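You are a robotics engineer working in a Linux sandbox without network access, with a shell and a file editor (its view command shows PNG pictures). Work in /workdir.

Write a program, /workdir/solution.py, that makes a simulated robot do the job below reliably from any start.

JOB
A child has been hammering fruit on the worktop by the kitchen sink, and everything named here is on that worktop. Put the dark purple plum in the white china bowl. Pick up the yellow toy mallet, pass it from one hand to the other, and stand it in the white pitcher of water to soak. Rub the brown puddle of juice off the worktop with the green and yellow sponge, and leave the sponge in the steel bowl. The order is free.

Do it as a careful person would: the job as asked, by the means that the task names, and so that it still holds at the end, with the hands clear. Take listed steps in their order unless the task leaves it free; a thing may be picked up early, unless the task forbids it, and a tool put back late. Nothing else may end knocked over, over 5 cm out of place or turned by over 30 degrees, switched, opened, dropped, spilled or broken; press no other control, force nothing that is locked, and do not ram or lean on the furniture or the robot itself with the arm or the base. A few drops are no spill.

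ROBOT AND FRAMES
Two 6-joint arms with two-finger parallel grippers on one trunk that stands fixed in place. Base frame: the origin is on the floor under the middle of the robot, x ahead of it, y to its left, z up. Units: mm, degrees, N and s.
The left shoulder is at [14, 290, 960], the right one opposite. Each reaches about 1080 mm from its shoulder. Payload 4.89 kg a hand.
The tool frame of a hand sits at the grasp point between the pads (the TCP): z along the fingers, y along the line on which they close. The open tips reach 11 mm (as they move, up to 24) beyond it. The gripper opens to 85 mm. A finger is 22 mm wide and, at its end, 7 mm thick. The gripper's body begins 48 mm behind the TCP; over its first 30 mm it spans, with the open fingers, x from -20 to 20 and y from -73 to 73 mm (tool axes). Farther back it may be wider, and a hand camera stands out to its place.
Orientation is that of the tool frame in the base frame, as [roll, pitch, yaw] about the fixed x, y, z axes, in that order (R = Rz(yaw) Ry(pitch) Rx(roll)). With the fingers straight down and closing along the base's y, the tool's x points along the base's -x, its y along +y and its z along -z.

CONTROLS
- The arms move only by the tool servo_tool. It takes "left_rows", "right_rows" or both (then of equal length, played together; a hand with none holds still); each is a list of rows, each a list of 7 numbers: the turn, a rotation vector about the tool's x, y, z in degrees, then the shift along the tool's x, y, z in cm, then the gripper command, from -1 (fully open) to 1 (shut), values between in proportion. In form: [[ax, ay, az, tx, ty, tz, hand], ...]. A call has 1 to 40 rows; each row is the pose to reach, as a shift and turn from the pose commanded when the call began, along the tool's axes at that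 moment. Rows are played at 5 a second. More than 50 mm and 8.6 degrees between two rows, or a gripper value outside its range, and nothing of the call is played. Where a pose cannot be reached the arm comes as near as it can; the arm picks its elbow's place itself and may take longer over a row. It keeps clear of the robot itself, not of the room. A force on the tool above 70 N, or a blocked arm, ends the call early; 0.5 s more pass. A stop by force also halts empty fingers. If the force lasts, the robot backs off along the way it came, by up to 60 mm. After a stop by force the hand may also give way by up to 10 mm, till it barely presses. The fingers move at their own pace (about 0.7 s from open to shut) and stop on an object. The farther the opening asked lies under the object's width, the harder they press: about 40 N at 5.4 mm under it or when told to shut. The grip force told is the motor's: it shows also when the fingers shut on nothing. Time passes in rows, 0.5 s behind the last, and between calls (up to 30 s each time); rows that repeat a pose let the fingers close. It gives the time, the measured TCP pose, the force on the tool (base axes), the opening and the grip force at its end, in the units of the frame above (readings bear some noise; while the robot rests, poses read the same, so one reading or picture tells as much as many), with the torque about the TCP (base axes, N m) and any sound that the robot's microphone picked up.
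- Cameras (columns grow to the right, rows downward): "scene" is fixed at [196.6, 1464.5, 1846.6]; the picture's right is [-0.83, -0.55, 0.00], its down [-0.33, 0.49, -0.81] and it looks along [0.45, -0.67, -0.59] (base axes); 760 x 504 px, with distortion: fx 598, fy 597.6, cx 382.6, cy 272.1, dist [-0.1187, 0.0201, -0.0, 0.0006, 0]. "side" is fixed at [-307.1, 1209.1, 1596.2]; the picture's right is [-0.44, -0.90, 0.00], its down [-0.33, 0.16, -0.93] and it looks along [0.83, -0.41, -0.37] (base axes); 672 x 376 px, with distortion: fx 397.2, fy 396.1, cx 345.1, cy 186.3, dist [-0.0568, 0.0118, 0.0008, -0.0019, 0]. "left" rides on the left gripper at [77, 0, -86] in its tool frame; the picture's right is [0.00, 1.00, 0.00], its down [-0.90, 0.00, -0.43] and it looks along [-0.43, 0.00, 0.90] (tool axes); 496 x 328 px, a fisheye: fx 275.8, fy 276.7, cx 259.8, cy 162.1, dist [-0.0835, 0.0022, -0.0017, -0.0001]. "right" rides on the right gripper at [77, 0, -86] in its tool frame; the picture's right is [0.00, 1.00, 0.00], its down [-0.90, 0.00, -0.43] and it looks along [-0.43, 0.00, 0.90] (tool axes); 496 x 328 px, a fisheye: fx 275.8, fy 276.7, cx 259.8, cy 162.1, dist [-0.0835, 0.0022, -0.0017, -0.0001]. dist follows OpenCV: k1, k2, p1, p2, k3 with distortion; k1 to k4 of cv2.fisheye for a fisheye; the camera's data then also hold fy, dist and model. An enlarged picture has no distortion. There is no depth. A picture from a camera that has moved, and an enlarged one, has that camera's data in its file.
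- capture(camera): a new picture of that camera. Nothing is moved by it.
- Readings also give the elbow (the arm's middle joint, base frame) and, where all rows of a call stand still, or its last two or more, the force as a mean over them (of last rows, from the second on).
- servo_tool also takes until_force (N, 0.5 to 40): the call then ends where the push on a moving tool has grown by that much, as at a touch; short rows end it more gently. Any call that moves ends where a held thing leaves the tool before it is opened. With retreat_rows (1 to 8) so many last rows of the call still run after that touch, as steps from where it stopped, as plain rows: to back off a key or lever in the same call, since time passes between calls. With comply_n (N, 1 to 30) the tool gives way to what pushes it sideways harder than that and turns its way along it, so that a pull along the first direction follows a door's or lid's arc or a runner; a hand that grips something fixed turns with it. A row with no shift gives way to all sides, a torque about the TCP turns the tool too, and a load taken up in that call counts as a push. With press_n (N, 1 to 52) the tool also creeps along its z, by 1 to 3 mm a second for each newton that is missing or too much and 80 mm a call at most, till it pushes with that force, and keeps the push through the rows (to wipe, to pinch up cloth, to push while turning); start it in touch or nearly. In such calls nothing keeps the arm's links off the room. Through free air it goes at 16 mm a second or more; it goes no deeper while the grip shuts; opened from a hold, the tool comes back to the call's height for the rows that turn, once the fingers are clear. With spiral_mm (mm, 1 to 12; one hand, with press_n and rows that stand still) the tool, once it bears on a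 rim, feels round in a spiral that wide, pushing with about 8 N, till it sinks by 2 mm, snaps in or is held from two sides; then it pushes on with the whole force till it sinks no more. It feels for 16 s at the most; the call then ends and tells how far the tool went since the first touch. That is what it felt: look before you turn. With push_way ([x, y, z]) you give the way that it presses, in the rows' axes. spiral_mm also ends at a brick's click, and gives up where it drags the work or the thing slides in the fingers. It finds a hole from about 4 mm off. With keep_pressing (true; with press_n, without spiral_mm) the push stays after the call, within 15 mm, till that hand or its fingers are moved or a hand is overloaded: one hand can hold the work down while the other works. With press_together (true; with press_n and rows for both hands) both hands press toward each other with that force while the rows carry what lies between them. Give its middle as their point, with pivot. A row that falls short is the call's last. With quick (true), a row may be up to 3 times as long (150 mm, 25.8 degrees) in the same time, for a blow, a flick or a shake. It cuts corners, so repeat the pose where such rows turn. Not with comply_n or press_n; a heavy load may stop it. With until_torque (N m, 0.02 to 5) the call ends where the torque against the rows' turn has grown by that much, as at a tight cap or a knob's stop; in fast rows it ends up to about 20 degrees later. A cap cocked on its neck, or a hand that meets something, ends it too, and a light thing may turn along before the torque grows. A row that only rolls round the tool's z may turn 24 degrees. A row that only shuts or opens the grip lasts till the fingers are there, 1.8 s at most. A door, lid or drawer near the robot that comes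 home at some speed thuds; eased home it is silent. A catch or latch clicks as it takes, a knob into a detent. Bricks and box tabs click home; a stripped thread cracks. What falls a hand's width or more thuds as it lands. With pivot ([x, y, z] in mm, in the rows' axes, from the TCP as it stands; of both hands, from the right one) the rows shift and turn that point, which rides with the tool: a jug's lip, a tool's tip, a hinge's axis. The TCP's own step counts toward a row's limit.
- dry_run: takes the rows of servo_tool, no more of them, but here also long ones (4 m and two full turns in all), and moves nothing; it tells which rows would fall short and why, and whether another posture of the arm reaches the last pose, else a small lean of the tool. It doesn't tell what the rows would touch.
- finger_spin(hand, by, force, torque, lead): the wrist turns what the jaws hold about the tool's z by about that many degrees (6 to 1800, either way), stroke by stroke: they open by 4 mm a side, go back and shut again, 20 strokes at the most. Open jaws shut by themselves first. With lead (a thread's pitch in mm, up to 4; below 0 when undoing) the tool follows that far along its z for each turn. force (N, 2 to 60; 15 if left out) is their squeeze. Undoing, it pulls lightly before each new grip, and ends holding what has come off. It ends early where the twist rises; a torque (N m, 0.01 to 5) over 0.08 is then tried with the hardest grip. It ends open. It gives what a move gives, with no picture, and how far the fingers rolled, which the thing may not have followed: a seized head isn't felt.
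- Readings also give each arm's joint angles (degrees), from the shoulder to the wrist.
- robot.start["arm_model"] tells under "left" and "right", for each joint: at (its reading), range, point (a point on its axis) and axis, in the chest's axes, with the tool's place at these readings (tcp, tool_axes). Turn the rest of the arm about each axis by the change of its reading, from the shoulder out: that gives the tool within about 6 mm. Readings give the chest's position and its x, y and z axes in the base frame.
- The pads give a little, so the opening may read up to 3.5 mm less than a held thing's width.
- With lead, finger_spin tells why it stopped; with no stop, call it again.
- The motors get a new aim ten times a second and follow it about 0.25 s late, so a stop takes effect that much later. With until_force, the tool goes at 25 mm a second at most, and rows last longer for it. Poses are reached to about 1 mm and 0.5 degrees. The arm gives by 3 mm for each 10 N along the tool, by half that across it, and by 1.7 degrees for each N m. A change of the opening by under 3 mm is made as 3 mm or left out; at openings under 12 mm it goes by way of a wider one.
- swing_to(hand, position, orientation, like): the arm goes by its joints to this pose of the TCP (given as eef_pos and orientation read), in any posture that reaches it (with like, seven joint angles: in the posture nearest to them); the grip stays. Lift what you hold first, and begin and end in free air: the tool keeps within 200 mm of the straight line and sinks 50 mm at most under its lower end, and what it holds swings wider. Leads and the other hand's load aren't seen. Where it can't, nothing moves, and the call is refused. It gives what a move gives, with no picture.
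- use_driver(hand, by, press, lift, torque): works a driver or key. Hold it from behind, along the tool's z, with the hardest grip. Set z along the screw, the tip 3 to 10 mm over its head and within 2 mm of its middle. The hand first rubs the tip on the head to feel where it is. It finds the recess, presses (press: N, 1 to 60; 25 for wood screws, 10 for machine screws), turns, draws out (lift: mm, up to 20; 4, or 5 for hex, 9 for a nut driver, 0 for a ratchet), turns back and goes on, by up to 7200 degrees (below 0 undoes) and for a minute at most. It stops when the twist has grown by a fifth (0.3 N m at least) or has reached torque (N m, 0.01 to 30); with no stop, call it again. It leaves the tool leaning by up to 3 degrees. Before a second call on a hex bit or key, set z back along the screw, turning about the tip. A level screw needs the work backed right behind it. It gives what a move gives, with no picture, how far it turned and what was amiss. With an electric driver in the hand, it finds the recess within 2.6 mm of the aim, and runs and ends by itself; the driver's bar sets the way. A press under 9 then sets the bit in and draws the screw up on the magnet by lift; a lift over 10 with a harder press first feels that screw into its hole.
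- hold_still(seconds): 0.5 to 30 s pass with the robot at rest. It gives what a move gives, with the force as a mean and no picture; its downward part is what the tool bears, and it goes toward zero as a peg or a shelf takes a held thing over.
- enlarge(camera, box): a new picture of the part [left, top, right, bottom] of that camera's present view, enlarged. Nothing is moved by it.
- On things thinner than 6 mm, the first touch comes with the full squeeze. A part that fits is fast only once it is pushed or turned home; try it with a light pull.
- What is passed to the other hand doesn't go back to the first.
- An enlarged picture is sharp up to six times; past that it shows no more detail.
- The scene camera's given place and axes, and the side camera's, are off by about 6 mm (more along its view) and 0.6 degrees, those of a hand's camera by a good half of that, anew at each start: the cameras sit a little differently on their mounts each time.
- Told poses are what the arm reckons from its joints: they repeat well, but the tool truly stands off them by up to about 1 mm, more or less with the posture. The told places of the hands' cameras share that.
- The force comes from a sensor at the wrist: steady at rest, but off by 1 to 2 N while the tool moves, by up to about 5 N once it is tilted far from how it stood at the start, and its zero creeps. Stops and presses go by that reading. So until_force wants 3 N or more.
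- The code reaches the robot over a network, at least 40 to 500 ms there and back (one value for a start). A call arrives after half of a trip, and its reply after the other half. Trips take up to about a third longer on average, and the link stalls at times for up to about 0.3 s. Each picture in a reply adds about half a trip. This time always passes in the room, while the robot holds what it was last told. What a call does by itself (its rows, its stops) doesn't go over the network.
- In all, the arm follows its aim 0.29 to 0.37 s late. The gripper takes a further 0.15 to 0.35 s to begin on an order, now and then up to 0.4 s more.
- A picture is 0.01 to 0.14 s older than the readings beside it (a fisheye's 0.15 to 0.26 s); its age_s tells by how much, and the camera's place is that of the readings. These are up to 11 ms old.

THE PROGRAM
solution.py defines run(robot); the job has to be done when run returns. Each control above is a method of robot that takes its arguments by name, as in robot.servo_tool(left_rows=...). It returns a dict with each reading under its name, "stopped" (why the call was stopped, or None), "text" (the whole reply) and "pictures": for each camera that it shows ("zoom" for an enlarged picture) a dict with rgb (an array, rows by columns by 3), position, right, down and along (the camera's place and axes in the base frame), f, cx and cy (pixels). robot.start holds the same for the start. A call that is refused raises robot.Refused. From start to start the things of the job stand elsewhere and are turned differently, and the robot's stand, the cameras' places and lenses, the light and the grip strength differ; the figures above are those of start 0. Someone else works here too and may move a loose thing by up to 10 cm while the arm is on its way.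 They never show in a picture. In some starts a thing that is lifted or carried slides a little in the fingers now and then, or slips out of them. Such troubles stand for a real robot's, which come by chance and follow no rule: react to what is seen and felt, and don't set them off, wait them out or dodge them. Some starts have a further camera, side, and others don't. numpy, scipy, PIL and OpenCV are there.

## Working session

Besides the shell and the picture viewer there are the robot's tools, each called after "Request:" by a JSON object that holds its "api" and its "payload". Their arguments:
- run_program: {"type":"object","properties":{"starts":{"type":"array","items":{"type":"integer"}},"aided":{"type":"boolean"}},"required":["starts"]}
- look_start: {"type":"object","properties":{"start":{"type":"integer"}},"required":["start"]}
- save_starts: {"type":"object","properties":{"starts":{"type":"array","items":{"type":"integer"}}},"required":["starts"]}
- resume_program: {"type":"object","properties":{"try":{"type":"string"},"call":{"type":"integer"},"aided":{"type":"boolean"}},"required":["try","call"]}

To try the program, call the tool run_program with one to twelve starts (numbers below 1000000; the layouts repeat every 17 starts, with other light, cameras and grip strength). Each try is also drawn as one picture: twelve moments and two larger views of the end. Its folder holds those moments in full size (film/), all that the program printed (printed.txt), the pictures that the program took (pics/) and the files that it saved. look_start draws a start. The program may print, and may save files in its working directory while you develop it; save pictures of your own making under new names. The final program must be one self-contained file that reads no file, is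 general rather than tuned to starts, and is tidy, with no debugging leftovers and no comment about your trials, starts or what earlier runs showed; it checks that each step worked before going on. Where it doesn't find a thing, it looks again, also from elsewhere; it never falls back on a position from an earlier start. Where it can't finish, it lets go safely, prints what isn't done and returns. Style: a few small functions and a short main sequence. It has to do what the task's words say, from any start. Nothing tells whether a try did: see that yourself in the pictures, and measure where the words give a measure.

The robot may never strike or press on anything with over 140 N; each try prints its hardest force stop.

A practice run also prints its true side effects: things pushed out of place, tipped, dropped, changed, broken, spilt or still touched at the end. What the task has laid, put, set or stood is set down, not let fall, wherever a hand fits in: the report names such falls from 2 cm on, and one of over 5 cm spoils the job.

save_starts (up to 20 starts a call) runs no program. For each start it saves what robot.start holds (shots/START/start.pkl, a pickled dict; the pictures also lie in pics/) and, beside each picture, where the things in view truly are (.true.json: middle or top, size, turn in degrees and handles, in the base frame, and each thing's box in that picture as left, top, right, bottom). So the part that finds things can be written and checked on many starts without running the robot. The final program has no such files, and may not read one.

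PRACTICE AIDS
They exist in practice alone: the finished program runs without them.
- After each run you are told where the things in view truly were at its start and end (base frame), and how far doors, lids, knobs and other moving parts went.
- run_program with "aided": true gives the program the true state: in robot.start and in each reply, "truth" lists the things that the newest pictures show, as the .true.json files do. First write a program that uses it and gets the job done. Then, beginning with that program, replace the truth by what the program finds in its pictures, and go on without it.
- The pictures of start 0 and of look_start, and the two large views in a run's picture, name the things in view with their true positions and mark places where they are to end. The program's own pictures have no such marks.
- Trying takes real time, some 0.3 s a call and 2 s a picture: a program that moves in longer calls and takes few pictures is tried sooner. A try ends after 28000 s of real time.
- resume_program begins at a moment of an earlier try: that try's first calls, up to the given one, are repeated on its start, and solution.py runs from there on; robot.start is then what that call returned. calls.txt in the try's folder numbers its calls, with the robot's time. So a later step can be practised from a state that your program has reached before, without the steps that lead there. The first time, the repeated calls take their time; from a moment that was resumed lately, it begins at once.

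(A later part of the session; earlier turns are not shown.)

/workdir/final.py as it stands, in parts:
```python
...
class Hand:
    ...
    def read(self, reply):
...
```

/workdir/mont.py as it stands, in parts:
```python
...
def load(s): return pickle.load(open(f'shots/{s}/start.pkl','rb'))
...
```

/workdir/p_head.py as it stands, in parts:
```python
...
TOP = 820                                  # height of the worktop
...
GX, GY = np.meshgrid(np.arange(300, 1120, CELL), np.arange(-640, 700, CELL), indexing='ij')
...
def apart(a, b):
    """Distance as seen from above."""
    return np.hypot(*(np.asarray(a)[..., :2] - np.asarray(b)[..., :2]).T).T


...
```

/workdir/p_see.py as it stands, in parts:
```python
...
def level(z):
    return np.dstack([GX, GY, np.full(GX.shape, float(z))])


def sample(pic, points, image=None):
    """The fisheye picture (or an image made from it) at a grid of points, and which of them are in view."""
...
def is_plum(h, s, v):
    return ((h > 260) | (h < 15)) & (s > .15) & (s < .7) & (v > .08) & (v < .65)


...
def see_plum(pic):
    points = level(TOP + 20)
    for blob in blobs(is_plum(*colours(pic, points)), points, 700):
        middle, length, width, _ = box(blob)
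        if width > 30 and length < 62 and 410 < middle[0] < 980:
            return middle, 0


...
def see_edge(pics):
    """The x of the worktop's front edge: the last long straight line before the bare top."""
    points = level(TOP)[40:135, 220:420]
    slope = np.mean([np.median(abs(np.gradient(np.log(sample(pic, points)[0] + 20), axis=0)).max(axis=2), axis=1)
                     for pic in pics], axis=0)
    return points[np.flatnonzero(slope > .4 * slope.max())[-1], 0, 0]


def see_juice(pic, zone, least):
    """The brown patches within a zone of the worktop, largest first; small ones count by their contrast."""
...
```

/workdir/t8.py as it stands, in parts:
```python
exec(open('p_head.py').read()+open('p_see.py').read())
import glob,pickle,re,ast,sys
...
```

View /workdir/v/a.png

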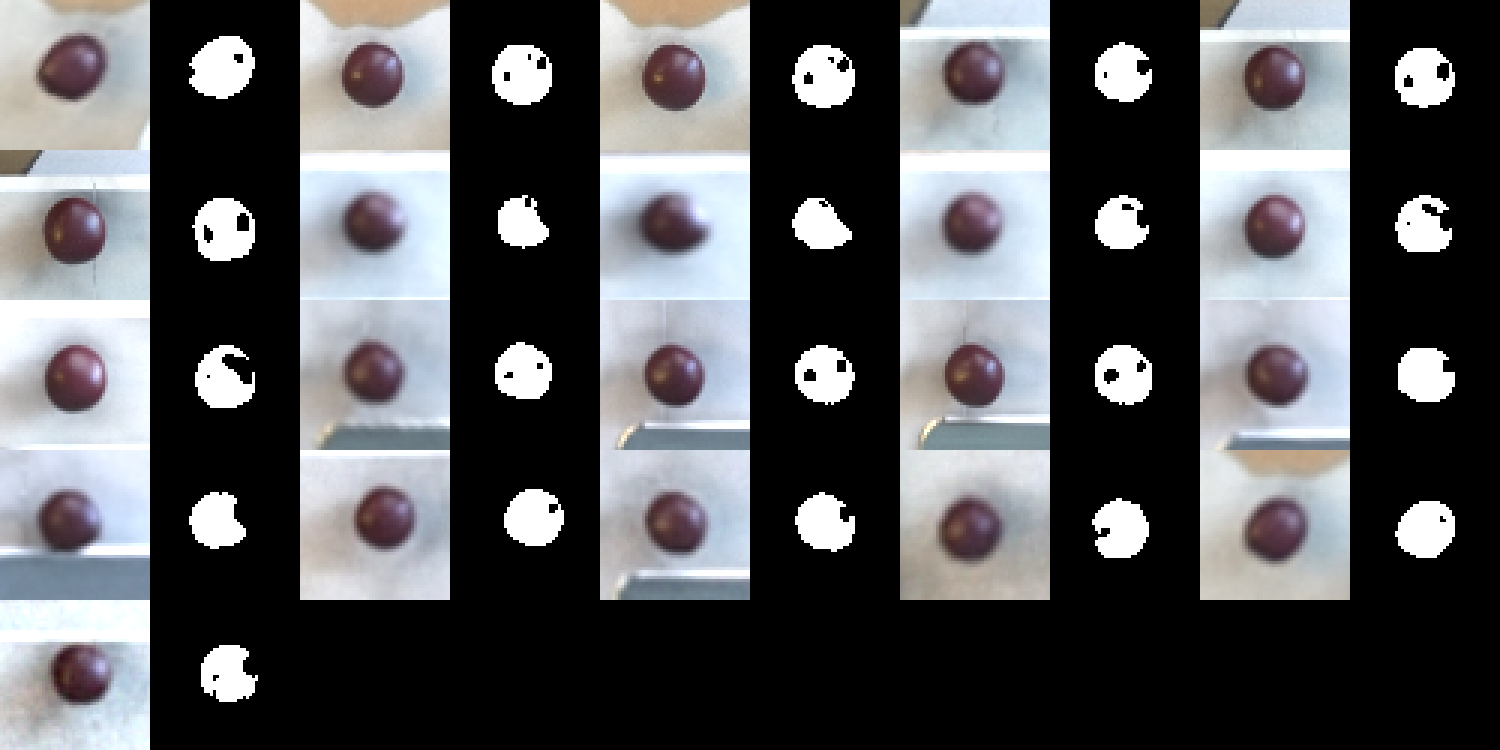

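```bash
cd /workdir && sed -n 108,196p runs/010_start25/log.txt | grep -v "see_rim\|see_edge\|see_handle" | sed "s/{.*'mallet': \(\[[^]]*\]\).*/mallet \1/" | cut -c1-250; echo; sed -n 128,150p runs/010_start26/log.txt | sed "s/{.*'mallet': \(\[[^]]*\]\).*/mallet \1/" | cut -c1-200
```

```text
     see_mallet (array([ 625.4, -105. ,  834. ]), array([0.6, 0.8, 0. ]))
#75 167.1 R n3 [ 589 -160 1050] o [-180    0   56] F [ 0.1 -0.5  0. ] gap 60.5 gf 0.1  
#76 169.2 R n6 [ 589 -159  951] o [180   0  56] F [ 0.   0.  -0.1] gap 60.5 gf 0.1  
  #77 pic 18 right mallet [556.0, -228.0, 832.0]
     see_mallet (array([ 625.1, -105.2,  834. ]), array([0.6, 0.8, 0. ]))
#78 171.4 R n5 [ 569 -189  889] o [180   0  56] F [ 0.  -0.3  0.3] gap 60.5 gf 0.1  
#79 174.3 R n4 until_force=4 [ 570 -188  848] o [180   0  56] F [-0.3 -0.4  0.2] gap 60.5 gf 0.0  
#80 176.5 R n3 [ 570 -188  848] o [180   0  56] F [-0.2 -0.8 -0.1] gap 24.1 gf 26.0  
#81 179.3 R n10 [ 571 -188 1049] o [-180    0   56] F [ 0.1 -0.1 -1. ] gap 24.1 gf 26.3  
#82 187.2 R n35 [ 590 -150 1050] o [-180    0 -150] F [-0.4 -0.2 -0.5] gap 24.1 gf 25.8  
#83 192.5 R n22 [ 590 -100 1120] o [101  90 132] F [ 0.8 -1.6  0.8] gap 24.1 gf 25.9  
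#84 196.2 L n14 [ 421   69 1300] o [-180   50  135] F [ 1.1 -2.1  0.9] gap 85.2 gf 0.0  
  #85 pic 19 left mallet [600.0, -84.0, 1161.0]
     see_mallet None
!!! TROUBLE the mallet is not seen in the right hand
#86 198.4 R n5 [ 529 -135 1120] o [104  90 134] F [ 1.4 -0.7  1.7] gap 24.1 gf 25.6  
#87 207.2 R n40 [ 570 -189 1050] o [180   0  56] F [-0.5 -0.8 -0.2] gap 24.1 gf 26.6  
#88 209.8 R n9 [ 571 -188  872] o [180   0  56] F [-0.4 -0.7  0.1] gap 24.1 gf 26.2  
#89 211.8 R n4 until_force=3 [ 570 -188  850] o [180   0  56] F [ 0.2 -0.3 -0.1] gap 24.1 gf 26.2 stopped in row 2 (right hand): the force on the tool changed by as much as was asked; the commanded pose now lies on the row's line, as far along as the
#90 213.7 R n3 [ 570 -188  850] o [-180    0   56] F [0.4 0.  0.3] gap 41.6 gf 0.1  
#91 216.3 R n9 [ 569 -188 1051] o [-180    0   56] F [-0.6 -0.9 -0.3] gap 41.6 gf 0.1  
#92 219.9 L n14 [ 480  260 1310] o [180   5 162] F [ 0.3 -0.2 -0.5] gap 85.2 gf 0.0  
#93 227.3 R n33 [ 481 -261 1050] o [ 180    5 -162] F [ 0.1 -0.1  0.4] gap 85.2 gf 0.0  
#94 230.6 R n12 [ 479 -260 1309] o [-180    5 -162] F [-0.8 -0.2 -0.4] gap 85.2 gf 0.2  
  #95 pic 20 left mallet [555.0, -227.0, 832.0]
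  #96 pic 21 right mallet [555.0, -227.0, 832.0]
     see_mallet (array([ 628.7, -108. ,  834. ]), array([0.6, 0.8, 0. ]))
#97 235.0 R n12 [ 479 -260 1050] o [-180    5 -162] F [-0.2 -0.2  1.1] gap 60.5 gf 0.0  
#98 242.5 R n33 [ 591 -161 1050] o [-180    0   56] F [-0.9 -0.3  0. ] gap 60.5 gf 0.1  
  #99 pic 22 right mallet [555.0, -227.0, 832.0]
     see_mallet (array([ 626.2, -105.2,  834. ]), array([0.6, 0.8, 0. ]))
#100 244.4 R n3 [ 589 -158 1050] o [180   0  55] F [ 0.2 -0.4  0.2] gap 60.5 gf 0.1  
#101 246.5 R n6 [ 589 -158  950] o [180   0  55] F [-0.7 -0.4  0.8] gap 60.5 gf 0.1  
  #102 pic 23 right mallet [555.0, -227.0, 832.0]
     see_mallet (array([ 625.4, -105.1,  834. ]), array([0.6, 0.8, 0. ]))
#103 248.7 R n5 [ 568 -187  890] o [180   0  55] F [-0.5  0.4  0.3] gap 60.5 gf 0.0  
#104 251.7 R n4 until_force=4 [ 568 -187  847] o [-180    0   56] F [-0.3 -0.4  0.3] gap 60.5 gf 0.1  
#105 253.8 R n3 [ 568 -187  847] o [-180    0   56] F [-0.3 -0.4  0.1] gap 23.7 gf 25.8  
#106 255.7 R n10 [ 568 -187 1006] o [-180    0   56] F [-0.3 -0.2 -0.4] gap 13.7 gf 0.0 stopped in row 6 (right hand): the held thing left the tool; the commanded pose is now the measured one 
!!! TROUBLE the right hand lost what it held
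#107 257.3 R n4 [ 568 -187 1050] o [-180    0   56] F [-0.6 -0.3 -0.5] gap 13.7 gf 0.1  
#108 264.7 R n33 [ 480 -260 1050] o [ 180    5 -162] F [-0.2  0.1  0.3] gap 85.2 gf 0.1  
#109 268.0 R n12 [ 479 -261 1310] o [ 180    5 -162] F [-0.9 -0.3 -0.3] gap 85.2 gf 0.0  
  #110 pic 24 left mallet [534.0, -213.0, 832.0]
  #111 pic 25 right mallet [534.0, -213.0, 832.0]
     see_mallet (array([ 630.4, -110.1,  834. ]), array([0.7, 0.7, 0. ]))
#112 272.7 R n12 [ 480 -260 1050] o [ 180    5 -162] F [-0.5 -0.6  1.1] gap 60.5 gf 0.0  
#113 280.5 R n35 [ 584 -155 1051] o [180   0  45] F [-0.1 -0.2  0.3] gap 60.5 gf 0.1  
  #114 pic 26 right mallet [534.0, -213.0, 832.0]
     see_mallet (array([ 627.2, -107.5,  834. ]), array([0.7, 0.7, 0. ]))
#115 282.3 R n3 [ 581 -153 1050] o [-180    0   44] F [-0.5 -0.9 -0.4] gap 60.5 gf 0.1  
#116 284.4 R n6 [ 580 -152  950] o [-180    0   44] F [-0.7 -0.3  0.3] gap 60.5 gf 0.1  
  #117 pic 27 right mallet [534.0, -213.0, 832.0]
     see_mallet (array([ 627.2, -107.1,  834. ]), array([0.7, 0.7, 0. ]))
#118 286.6 R n5 [ 555 -178  890] o [180   0  44] F [ 0.1 -0.5 -0.1] gap 60.5 gf 0.1  
#119 289.5 R n4 until_force=4 [ 555 -176  847] o [-180    0   44] F [-0.8 -1.1 -0.1] gap 60.5 gf 0.2  
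#120 291.8 R n3 [ 555 -176  847] o [-180    0   44] F [-0.4 -0.7  0. ] gap 24.1 gf 25.7  
#121 294.0 R n10 [ 555 -176 1050] o [-180    0   44] F [-0.3 -0.7  0.2] gap 14.0 gf 0.0 stopped in row 9 (right hand): the held thing left the tool; the commanded pose is now the measured one 
!!! TROUBLE the right hand lost what it held
#122 301.8 R n35 [ 480 -259 1310] o [ 180    5 -162] F [-0.1 -0.2  0.2] gap 85.2 gf 0.0  
  #123 pic 28 left mallet [618.0, -270.0, 832.0]
  #124 pic 29 right mallet [618.0, -270.0, 832.0]
     see_mallet (array([ 678.6, -143.5,  834. ]), array([0.5, 0.9, 0. ]))
#125 306.3 R n12 [ 481 -260 1050] o [ 180    5 -162] F [-0.5 -0.5  0.4] gap 60.5 gf 0.0  
#126 313.5 R n32 [ 648 -201 1050] o [180   0  62] F [-0.4 -0.3  0.1] gap 60.5 gf 0.1  
  #127 pic 30 right mallet [618.0, -270.0, 832.0]
     see_mallet (array([ 675.5, -141.5,  834. ]), array([0.5, 0.9, 0. ]))
#128 315.4 R n3 [ 644 -199 1050] o [-180    0   62] F [-0.3 -0.3  0.2] gap 60.5 gf 0.1  
#129 317.4 R n6 [ 645 -198  950] o [180   0  61] F [-0.4 -0.3  0.5] gap 60.5 gf 0.2  
  #130 pic 31 right mallet [618.0, -270.0, 832.0]
     see_mallet (array([ 675.4, -141.2,  834. ]), array([0.5, 0.9, 0. ]))
#131 319.7 R n5 [ 628 -230  891] o [-180    0   62] F [-0.5 -0.1  1.2] gap 60.5 gf 0.2  
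#132 322.6 R n4 until_force=4 [ 628 -229  846] o [180   0  62] F [0.  0.1 0.6] gap 60.5 gf 0.0  
#133 324.9 R n3 [ 628 -229  847] o [180   0  62] F [-0.5  0.4  0.8] gap 23.7 gf 26.9  

     see_handle -104
     see_edge 432.0
     see_mallet (array([603.8, -80.7, 834. ]), array([0.1, 1. , 0. ]))
#83 179.9 R n12 [ 480 -260 1050] o [ 180    5 -162] F [-0.2 -0.1  0.2] gap 60.0 gf 0.0  
#84 186.1 R n26 [ 599 -145 1050] o [180   0  86] F [-1.  -0.9 -0.1] gap 60.0 gf 0.1  
  #85 pic 22 right mallet [602.0, -220.0, 832.0]
     see_mallet (array([601.3, -73.7, 834. ]), array([0.1, 1. , 0. ]))
#86 188.0 R n3 [ 596 -138 1051] o [-180    0   85] F [ 0.  -0.2 -0.6] gap 60.0 gf 0.1  
#87 190.1 R n6 [ 596 -139  950] o [180   0  86] F [-0.2 -0.2 -0.2] gap 60.0 gf 0.1  
  #88 pic 23 right mallet [602.0, -220.0, 832.0]
     see_mallet (array([601.7, -74.6, 834. ]), array([0.1, 1. , 0. ]))
#89 192.4 R n5 [ 594 -174  890] o [180   0  85] F [-0.3 -0.2 -0.3] gap 60.0 gf 0.0  
#90 195.3 R n4 until_force=4 [ 593 -174  847] o [180   0  85] F [ 0.  -0.5  0.2] gap 60.0 gf 0.0  
#91 197.6 R n3 [ 593 -174  847] o [180   0  85] F [-0.4 -0.2  0.2] gap 13.7 gf 0.1  
!!! TROUBLE the right hand closed on nothing
#92 200.6 R n10 [ 594 -175 1050] o [180   0  85] F [-0.7 -0.6 -0.6] gap 13.7 gf 0.0  
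#93 206.8 R n27 [ 481 -260 1050] o [ 180    5 -162] F [-0.2 -0.2 -0.3] gap 85.2 gf 0.0  
#94 210.1 R n12 [ 478 -261 1310] o [ 180    5 -162] F [-0.1 -0.4 -0.8] gap 85.2 gf 0.1  
  #95 pic 24 left mallet [542.0, -245.0, 832.0]
  #96 pic 25 right mallet [542.0, -245.0, 832.0]
     see_rim china bowl [656. 194. 906.]
     see_rim steel bowl [844. 252. 891.]
     see_rim pitcher [838.  -2. 990.]
```

```bash
cd /workdir && python3 - <<'E'
s=open('p_see.py').read()
s=s.replace("(v > .08) & (v < .65)","(v > .08) & (v < .8)").replace("points, 700):","points, 480):").replace("width > 30 and length < 62","width > 24 and length < 62")
open('p_see.py','w').write(s)
E
cat > t9.py <<'E'
exec(open('p_head.py').read()+open('p_see.py').read())
import glob,pickle,re,ast,sys
cases=[]
for run in sorted(glob.glob('runs/010_*')):
    P=pickle.load(open(run+'/pics.pkl','rb')); cases.append((run[5:],P[0],P[1])); o=[]
    for l in open(run+'/log.txt'):
        m=re.match(r'  #\d+ pic (\d+) (\w+) (.*)',l)
        if m:
            c=ast.literal_eval(m[3]).get('plum') if '{' in m[3] else None; r=see_plum(P[int(m[1])])
            if r and (c is None or apart(r[0],c)>12): o.append((m[1],r[0][:2].round().tolist(),c))
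    print(run,'false plums',o)
for f in sorted(glob.glob('runs/00[56]_*/out.pkl')):
    out=pickle.load(open(f,'rb')); cases.append((f[5:16],out['Lover'][0],out['Rover'][0]))
for n,l,r in cases:
    edge=see_edge([l,r]); zone = (GX > edge) & (GX < edge + 450) & (abs(GY) < 350)
    print(n,edge,[[(len(b)*4,b.mean(0)[:2].round().tolist()) for b in see_juice(p,zone,1000)] for p in(l,r)])
P=pickle.load(open('runs/010_start33/pics.pkl','rb'))
for i,(u,v) in((13,(260,118)),(14,(270,93))):
    p=P[i]; rgb, seen = sample(p, level(TOP)[100:350:3, 100:550:3]); light = rgb[seen].min(axis=1); white = np.median(rgb[seen][light >= np.percentile(light, 65)], axis=0)
    print(cv2.cvtColor(np.float32(p['rgb'][v-2:v+3,u:u+1]/white),cv2.COLOR_RGB2HSV).round(2).reshape(-1,3).tolist())
E
python3 t9.py
```

```text
runs/010_start23 false plums []
runs/010_start25 false plums [('10', [688.0, 201.0], [678.0, 191.0, 844.0])]
runs/010_start26 false plums [('14', [668.0, 198.0], [655.0, 197.0, 844.0])]
runs/010_start33 false plums []
010_start23 484.0 [[(13668, [549.0, -3.0]), (1756, [731.0, 148.0]), (1316, [911.0, -191.0])], [(13456, [559.0, -8.0]), (3516, [731.0, 221.0]), (1224, [877.0, -211.0])]]
010_start25 486.0 [[(14044, [555.0, 44.0]), (2768, [584.0, -265.0]), (2744, [734.0, 215.0]), (1036, [885.0, -91.0])], [(13688, [561.0, 53.0]), (8316, [797.0, -20.0]), (4508, [818.0, 114.0]), (1276, [765.0, 330.0]), (1028, [682.0, 177.0])]]
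010_start26 432.0 [[(13828, [505.0, 95.0]), (2548, [698.0, 227.0])], [(13076, [503.0, 96.0]), (4020, [692.0, 296.0]), (1108, [783.0, -161.0])]]
010_start33 526.0 [[(13392, [603.0, 0.0]), (1836, [793.0, 117.0]), (1812, [925.0, -178.0])], [(13404, [596.0, -3.0]), (3500, [908.0, -115.0]), (2776, [731.0, 176.0])]]
005_start2/ 482.0 [[(14060, [555.0, 47.0]), (1080, [690.0, 238.0])], [(14124, [558.0, 46.0]), (1584, [910.0, -179.0]), (1220, [755.0, 312.0]), (1012, [848.0, -69.0])]]
006_start10 478.0 [[(13540, [553.0, 96.0]), (2852, [774.0, -91.0]), (1576, [693.0, 248.0]), (1448, [874.0, -10.0]), (1004, [593.0, 317.0])], [(13864, [547.0, 103.0]), (1836, [732.0, 326.0]), (1524, [773.0, -70.0])]]
006_start14 528.0 [[(14248, [601.0, 2.0]), (2412, [759.0, -223.0]), (1720, [810.0, 192.0]), (1348, [897.0, -183.0]), (1272, [740.0, 194.0])], [(14288, [607.0, -0.0]), (4540, [735.0, -301.0]), (3384, [917.0, -120.0]), (2752, [784.0, 251.0]), (1216, [863.0, -95.0])]]
006_start16 524.0 [[(13652, [605.0, -2.0]), (3116, [884.0, -226.0]), (2672, [778.0, 137.0])], [(13716, [603.0, 4.0]), (1688, [914.0, -117.0])]]
006_start4/ 484.0 [[(13448, [559.0, 45.0]), (2672, [881.0, -183.0]), (1540, [704.0, 192.0]), (1112, [909.0, 228.0]), (1060, [901.0, -84.0])], [(13520, [549.0, 46.0]), (2592, [907.0, 280.0]), (1468, [864.0, -176.0]), (1204, [755.0, 260.0])]]
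006_start6/ 482.0 [[(13484, [557.0, -1.0]), (2852, [889.0, -210.0]), (2832, [728.0, 167.0])], [(13272, [555.0, 1.0]), (1860, [740.0, 229.0]), (1096, [876.0, -199.0])]]
006_start8/ 480.0 [[(13772, [555.0, 52.0]), (2076, [715.0, 238.0]), (1764, [869.0, -31.0])], [(13628, [555.0, 48.0]), (5488, [819.0, 95.0]), (3996, [757.0, -55.0]), (1772, [746.0, 308.0])]]
[[46.310001373291016, 0.5400000214576721, 0.8199999928474426], [46.59000015258789, 0.550000011920929, 0.8199999928474426], [45.290000915527344, 0.550000011920929, 0.8500000238418579], [45.84000015258789, 0.5299999713897705, 0.8899999856948853], [46.209999084472656, 0.5, 0.8899999856948853]]
[[44.810001373291016, 0.5400000214576721, 0.8199999928474426], [44.689998626708984, 0.5400000214576721, 0.8399999737739563], [44.86000061035156, 0.550000011920929, 0.8399999737739563], [45.83000183105469, 0.550000011920929, 0.8299999833106995], [45.689998626708984, 0.550000011920929, 0.8500000238418579]]
```

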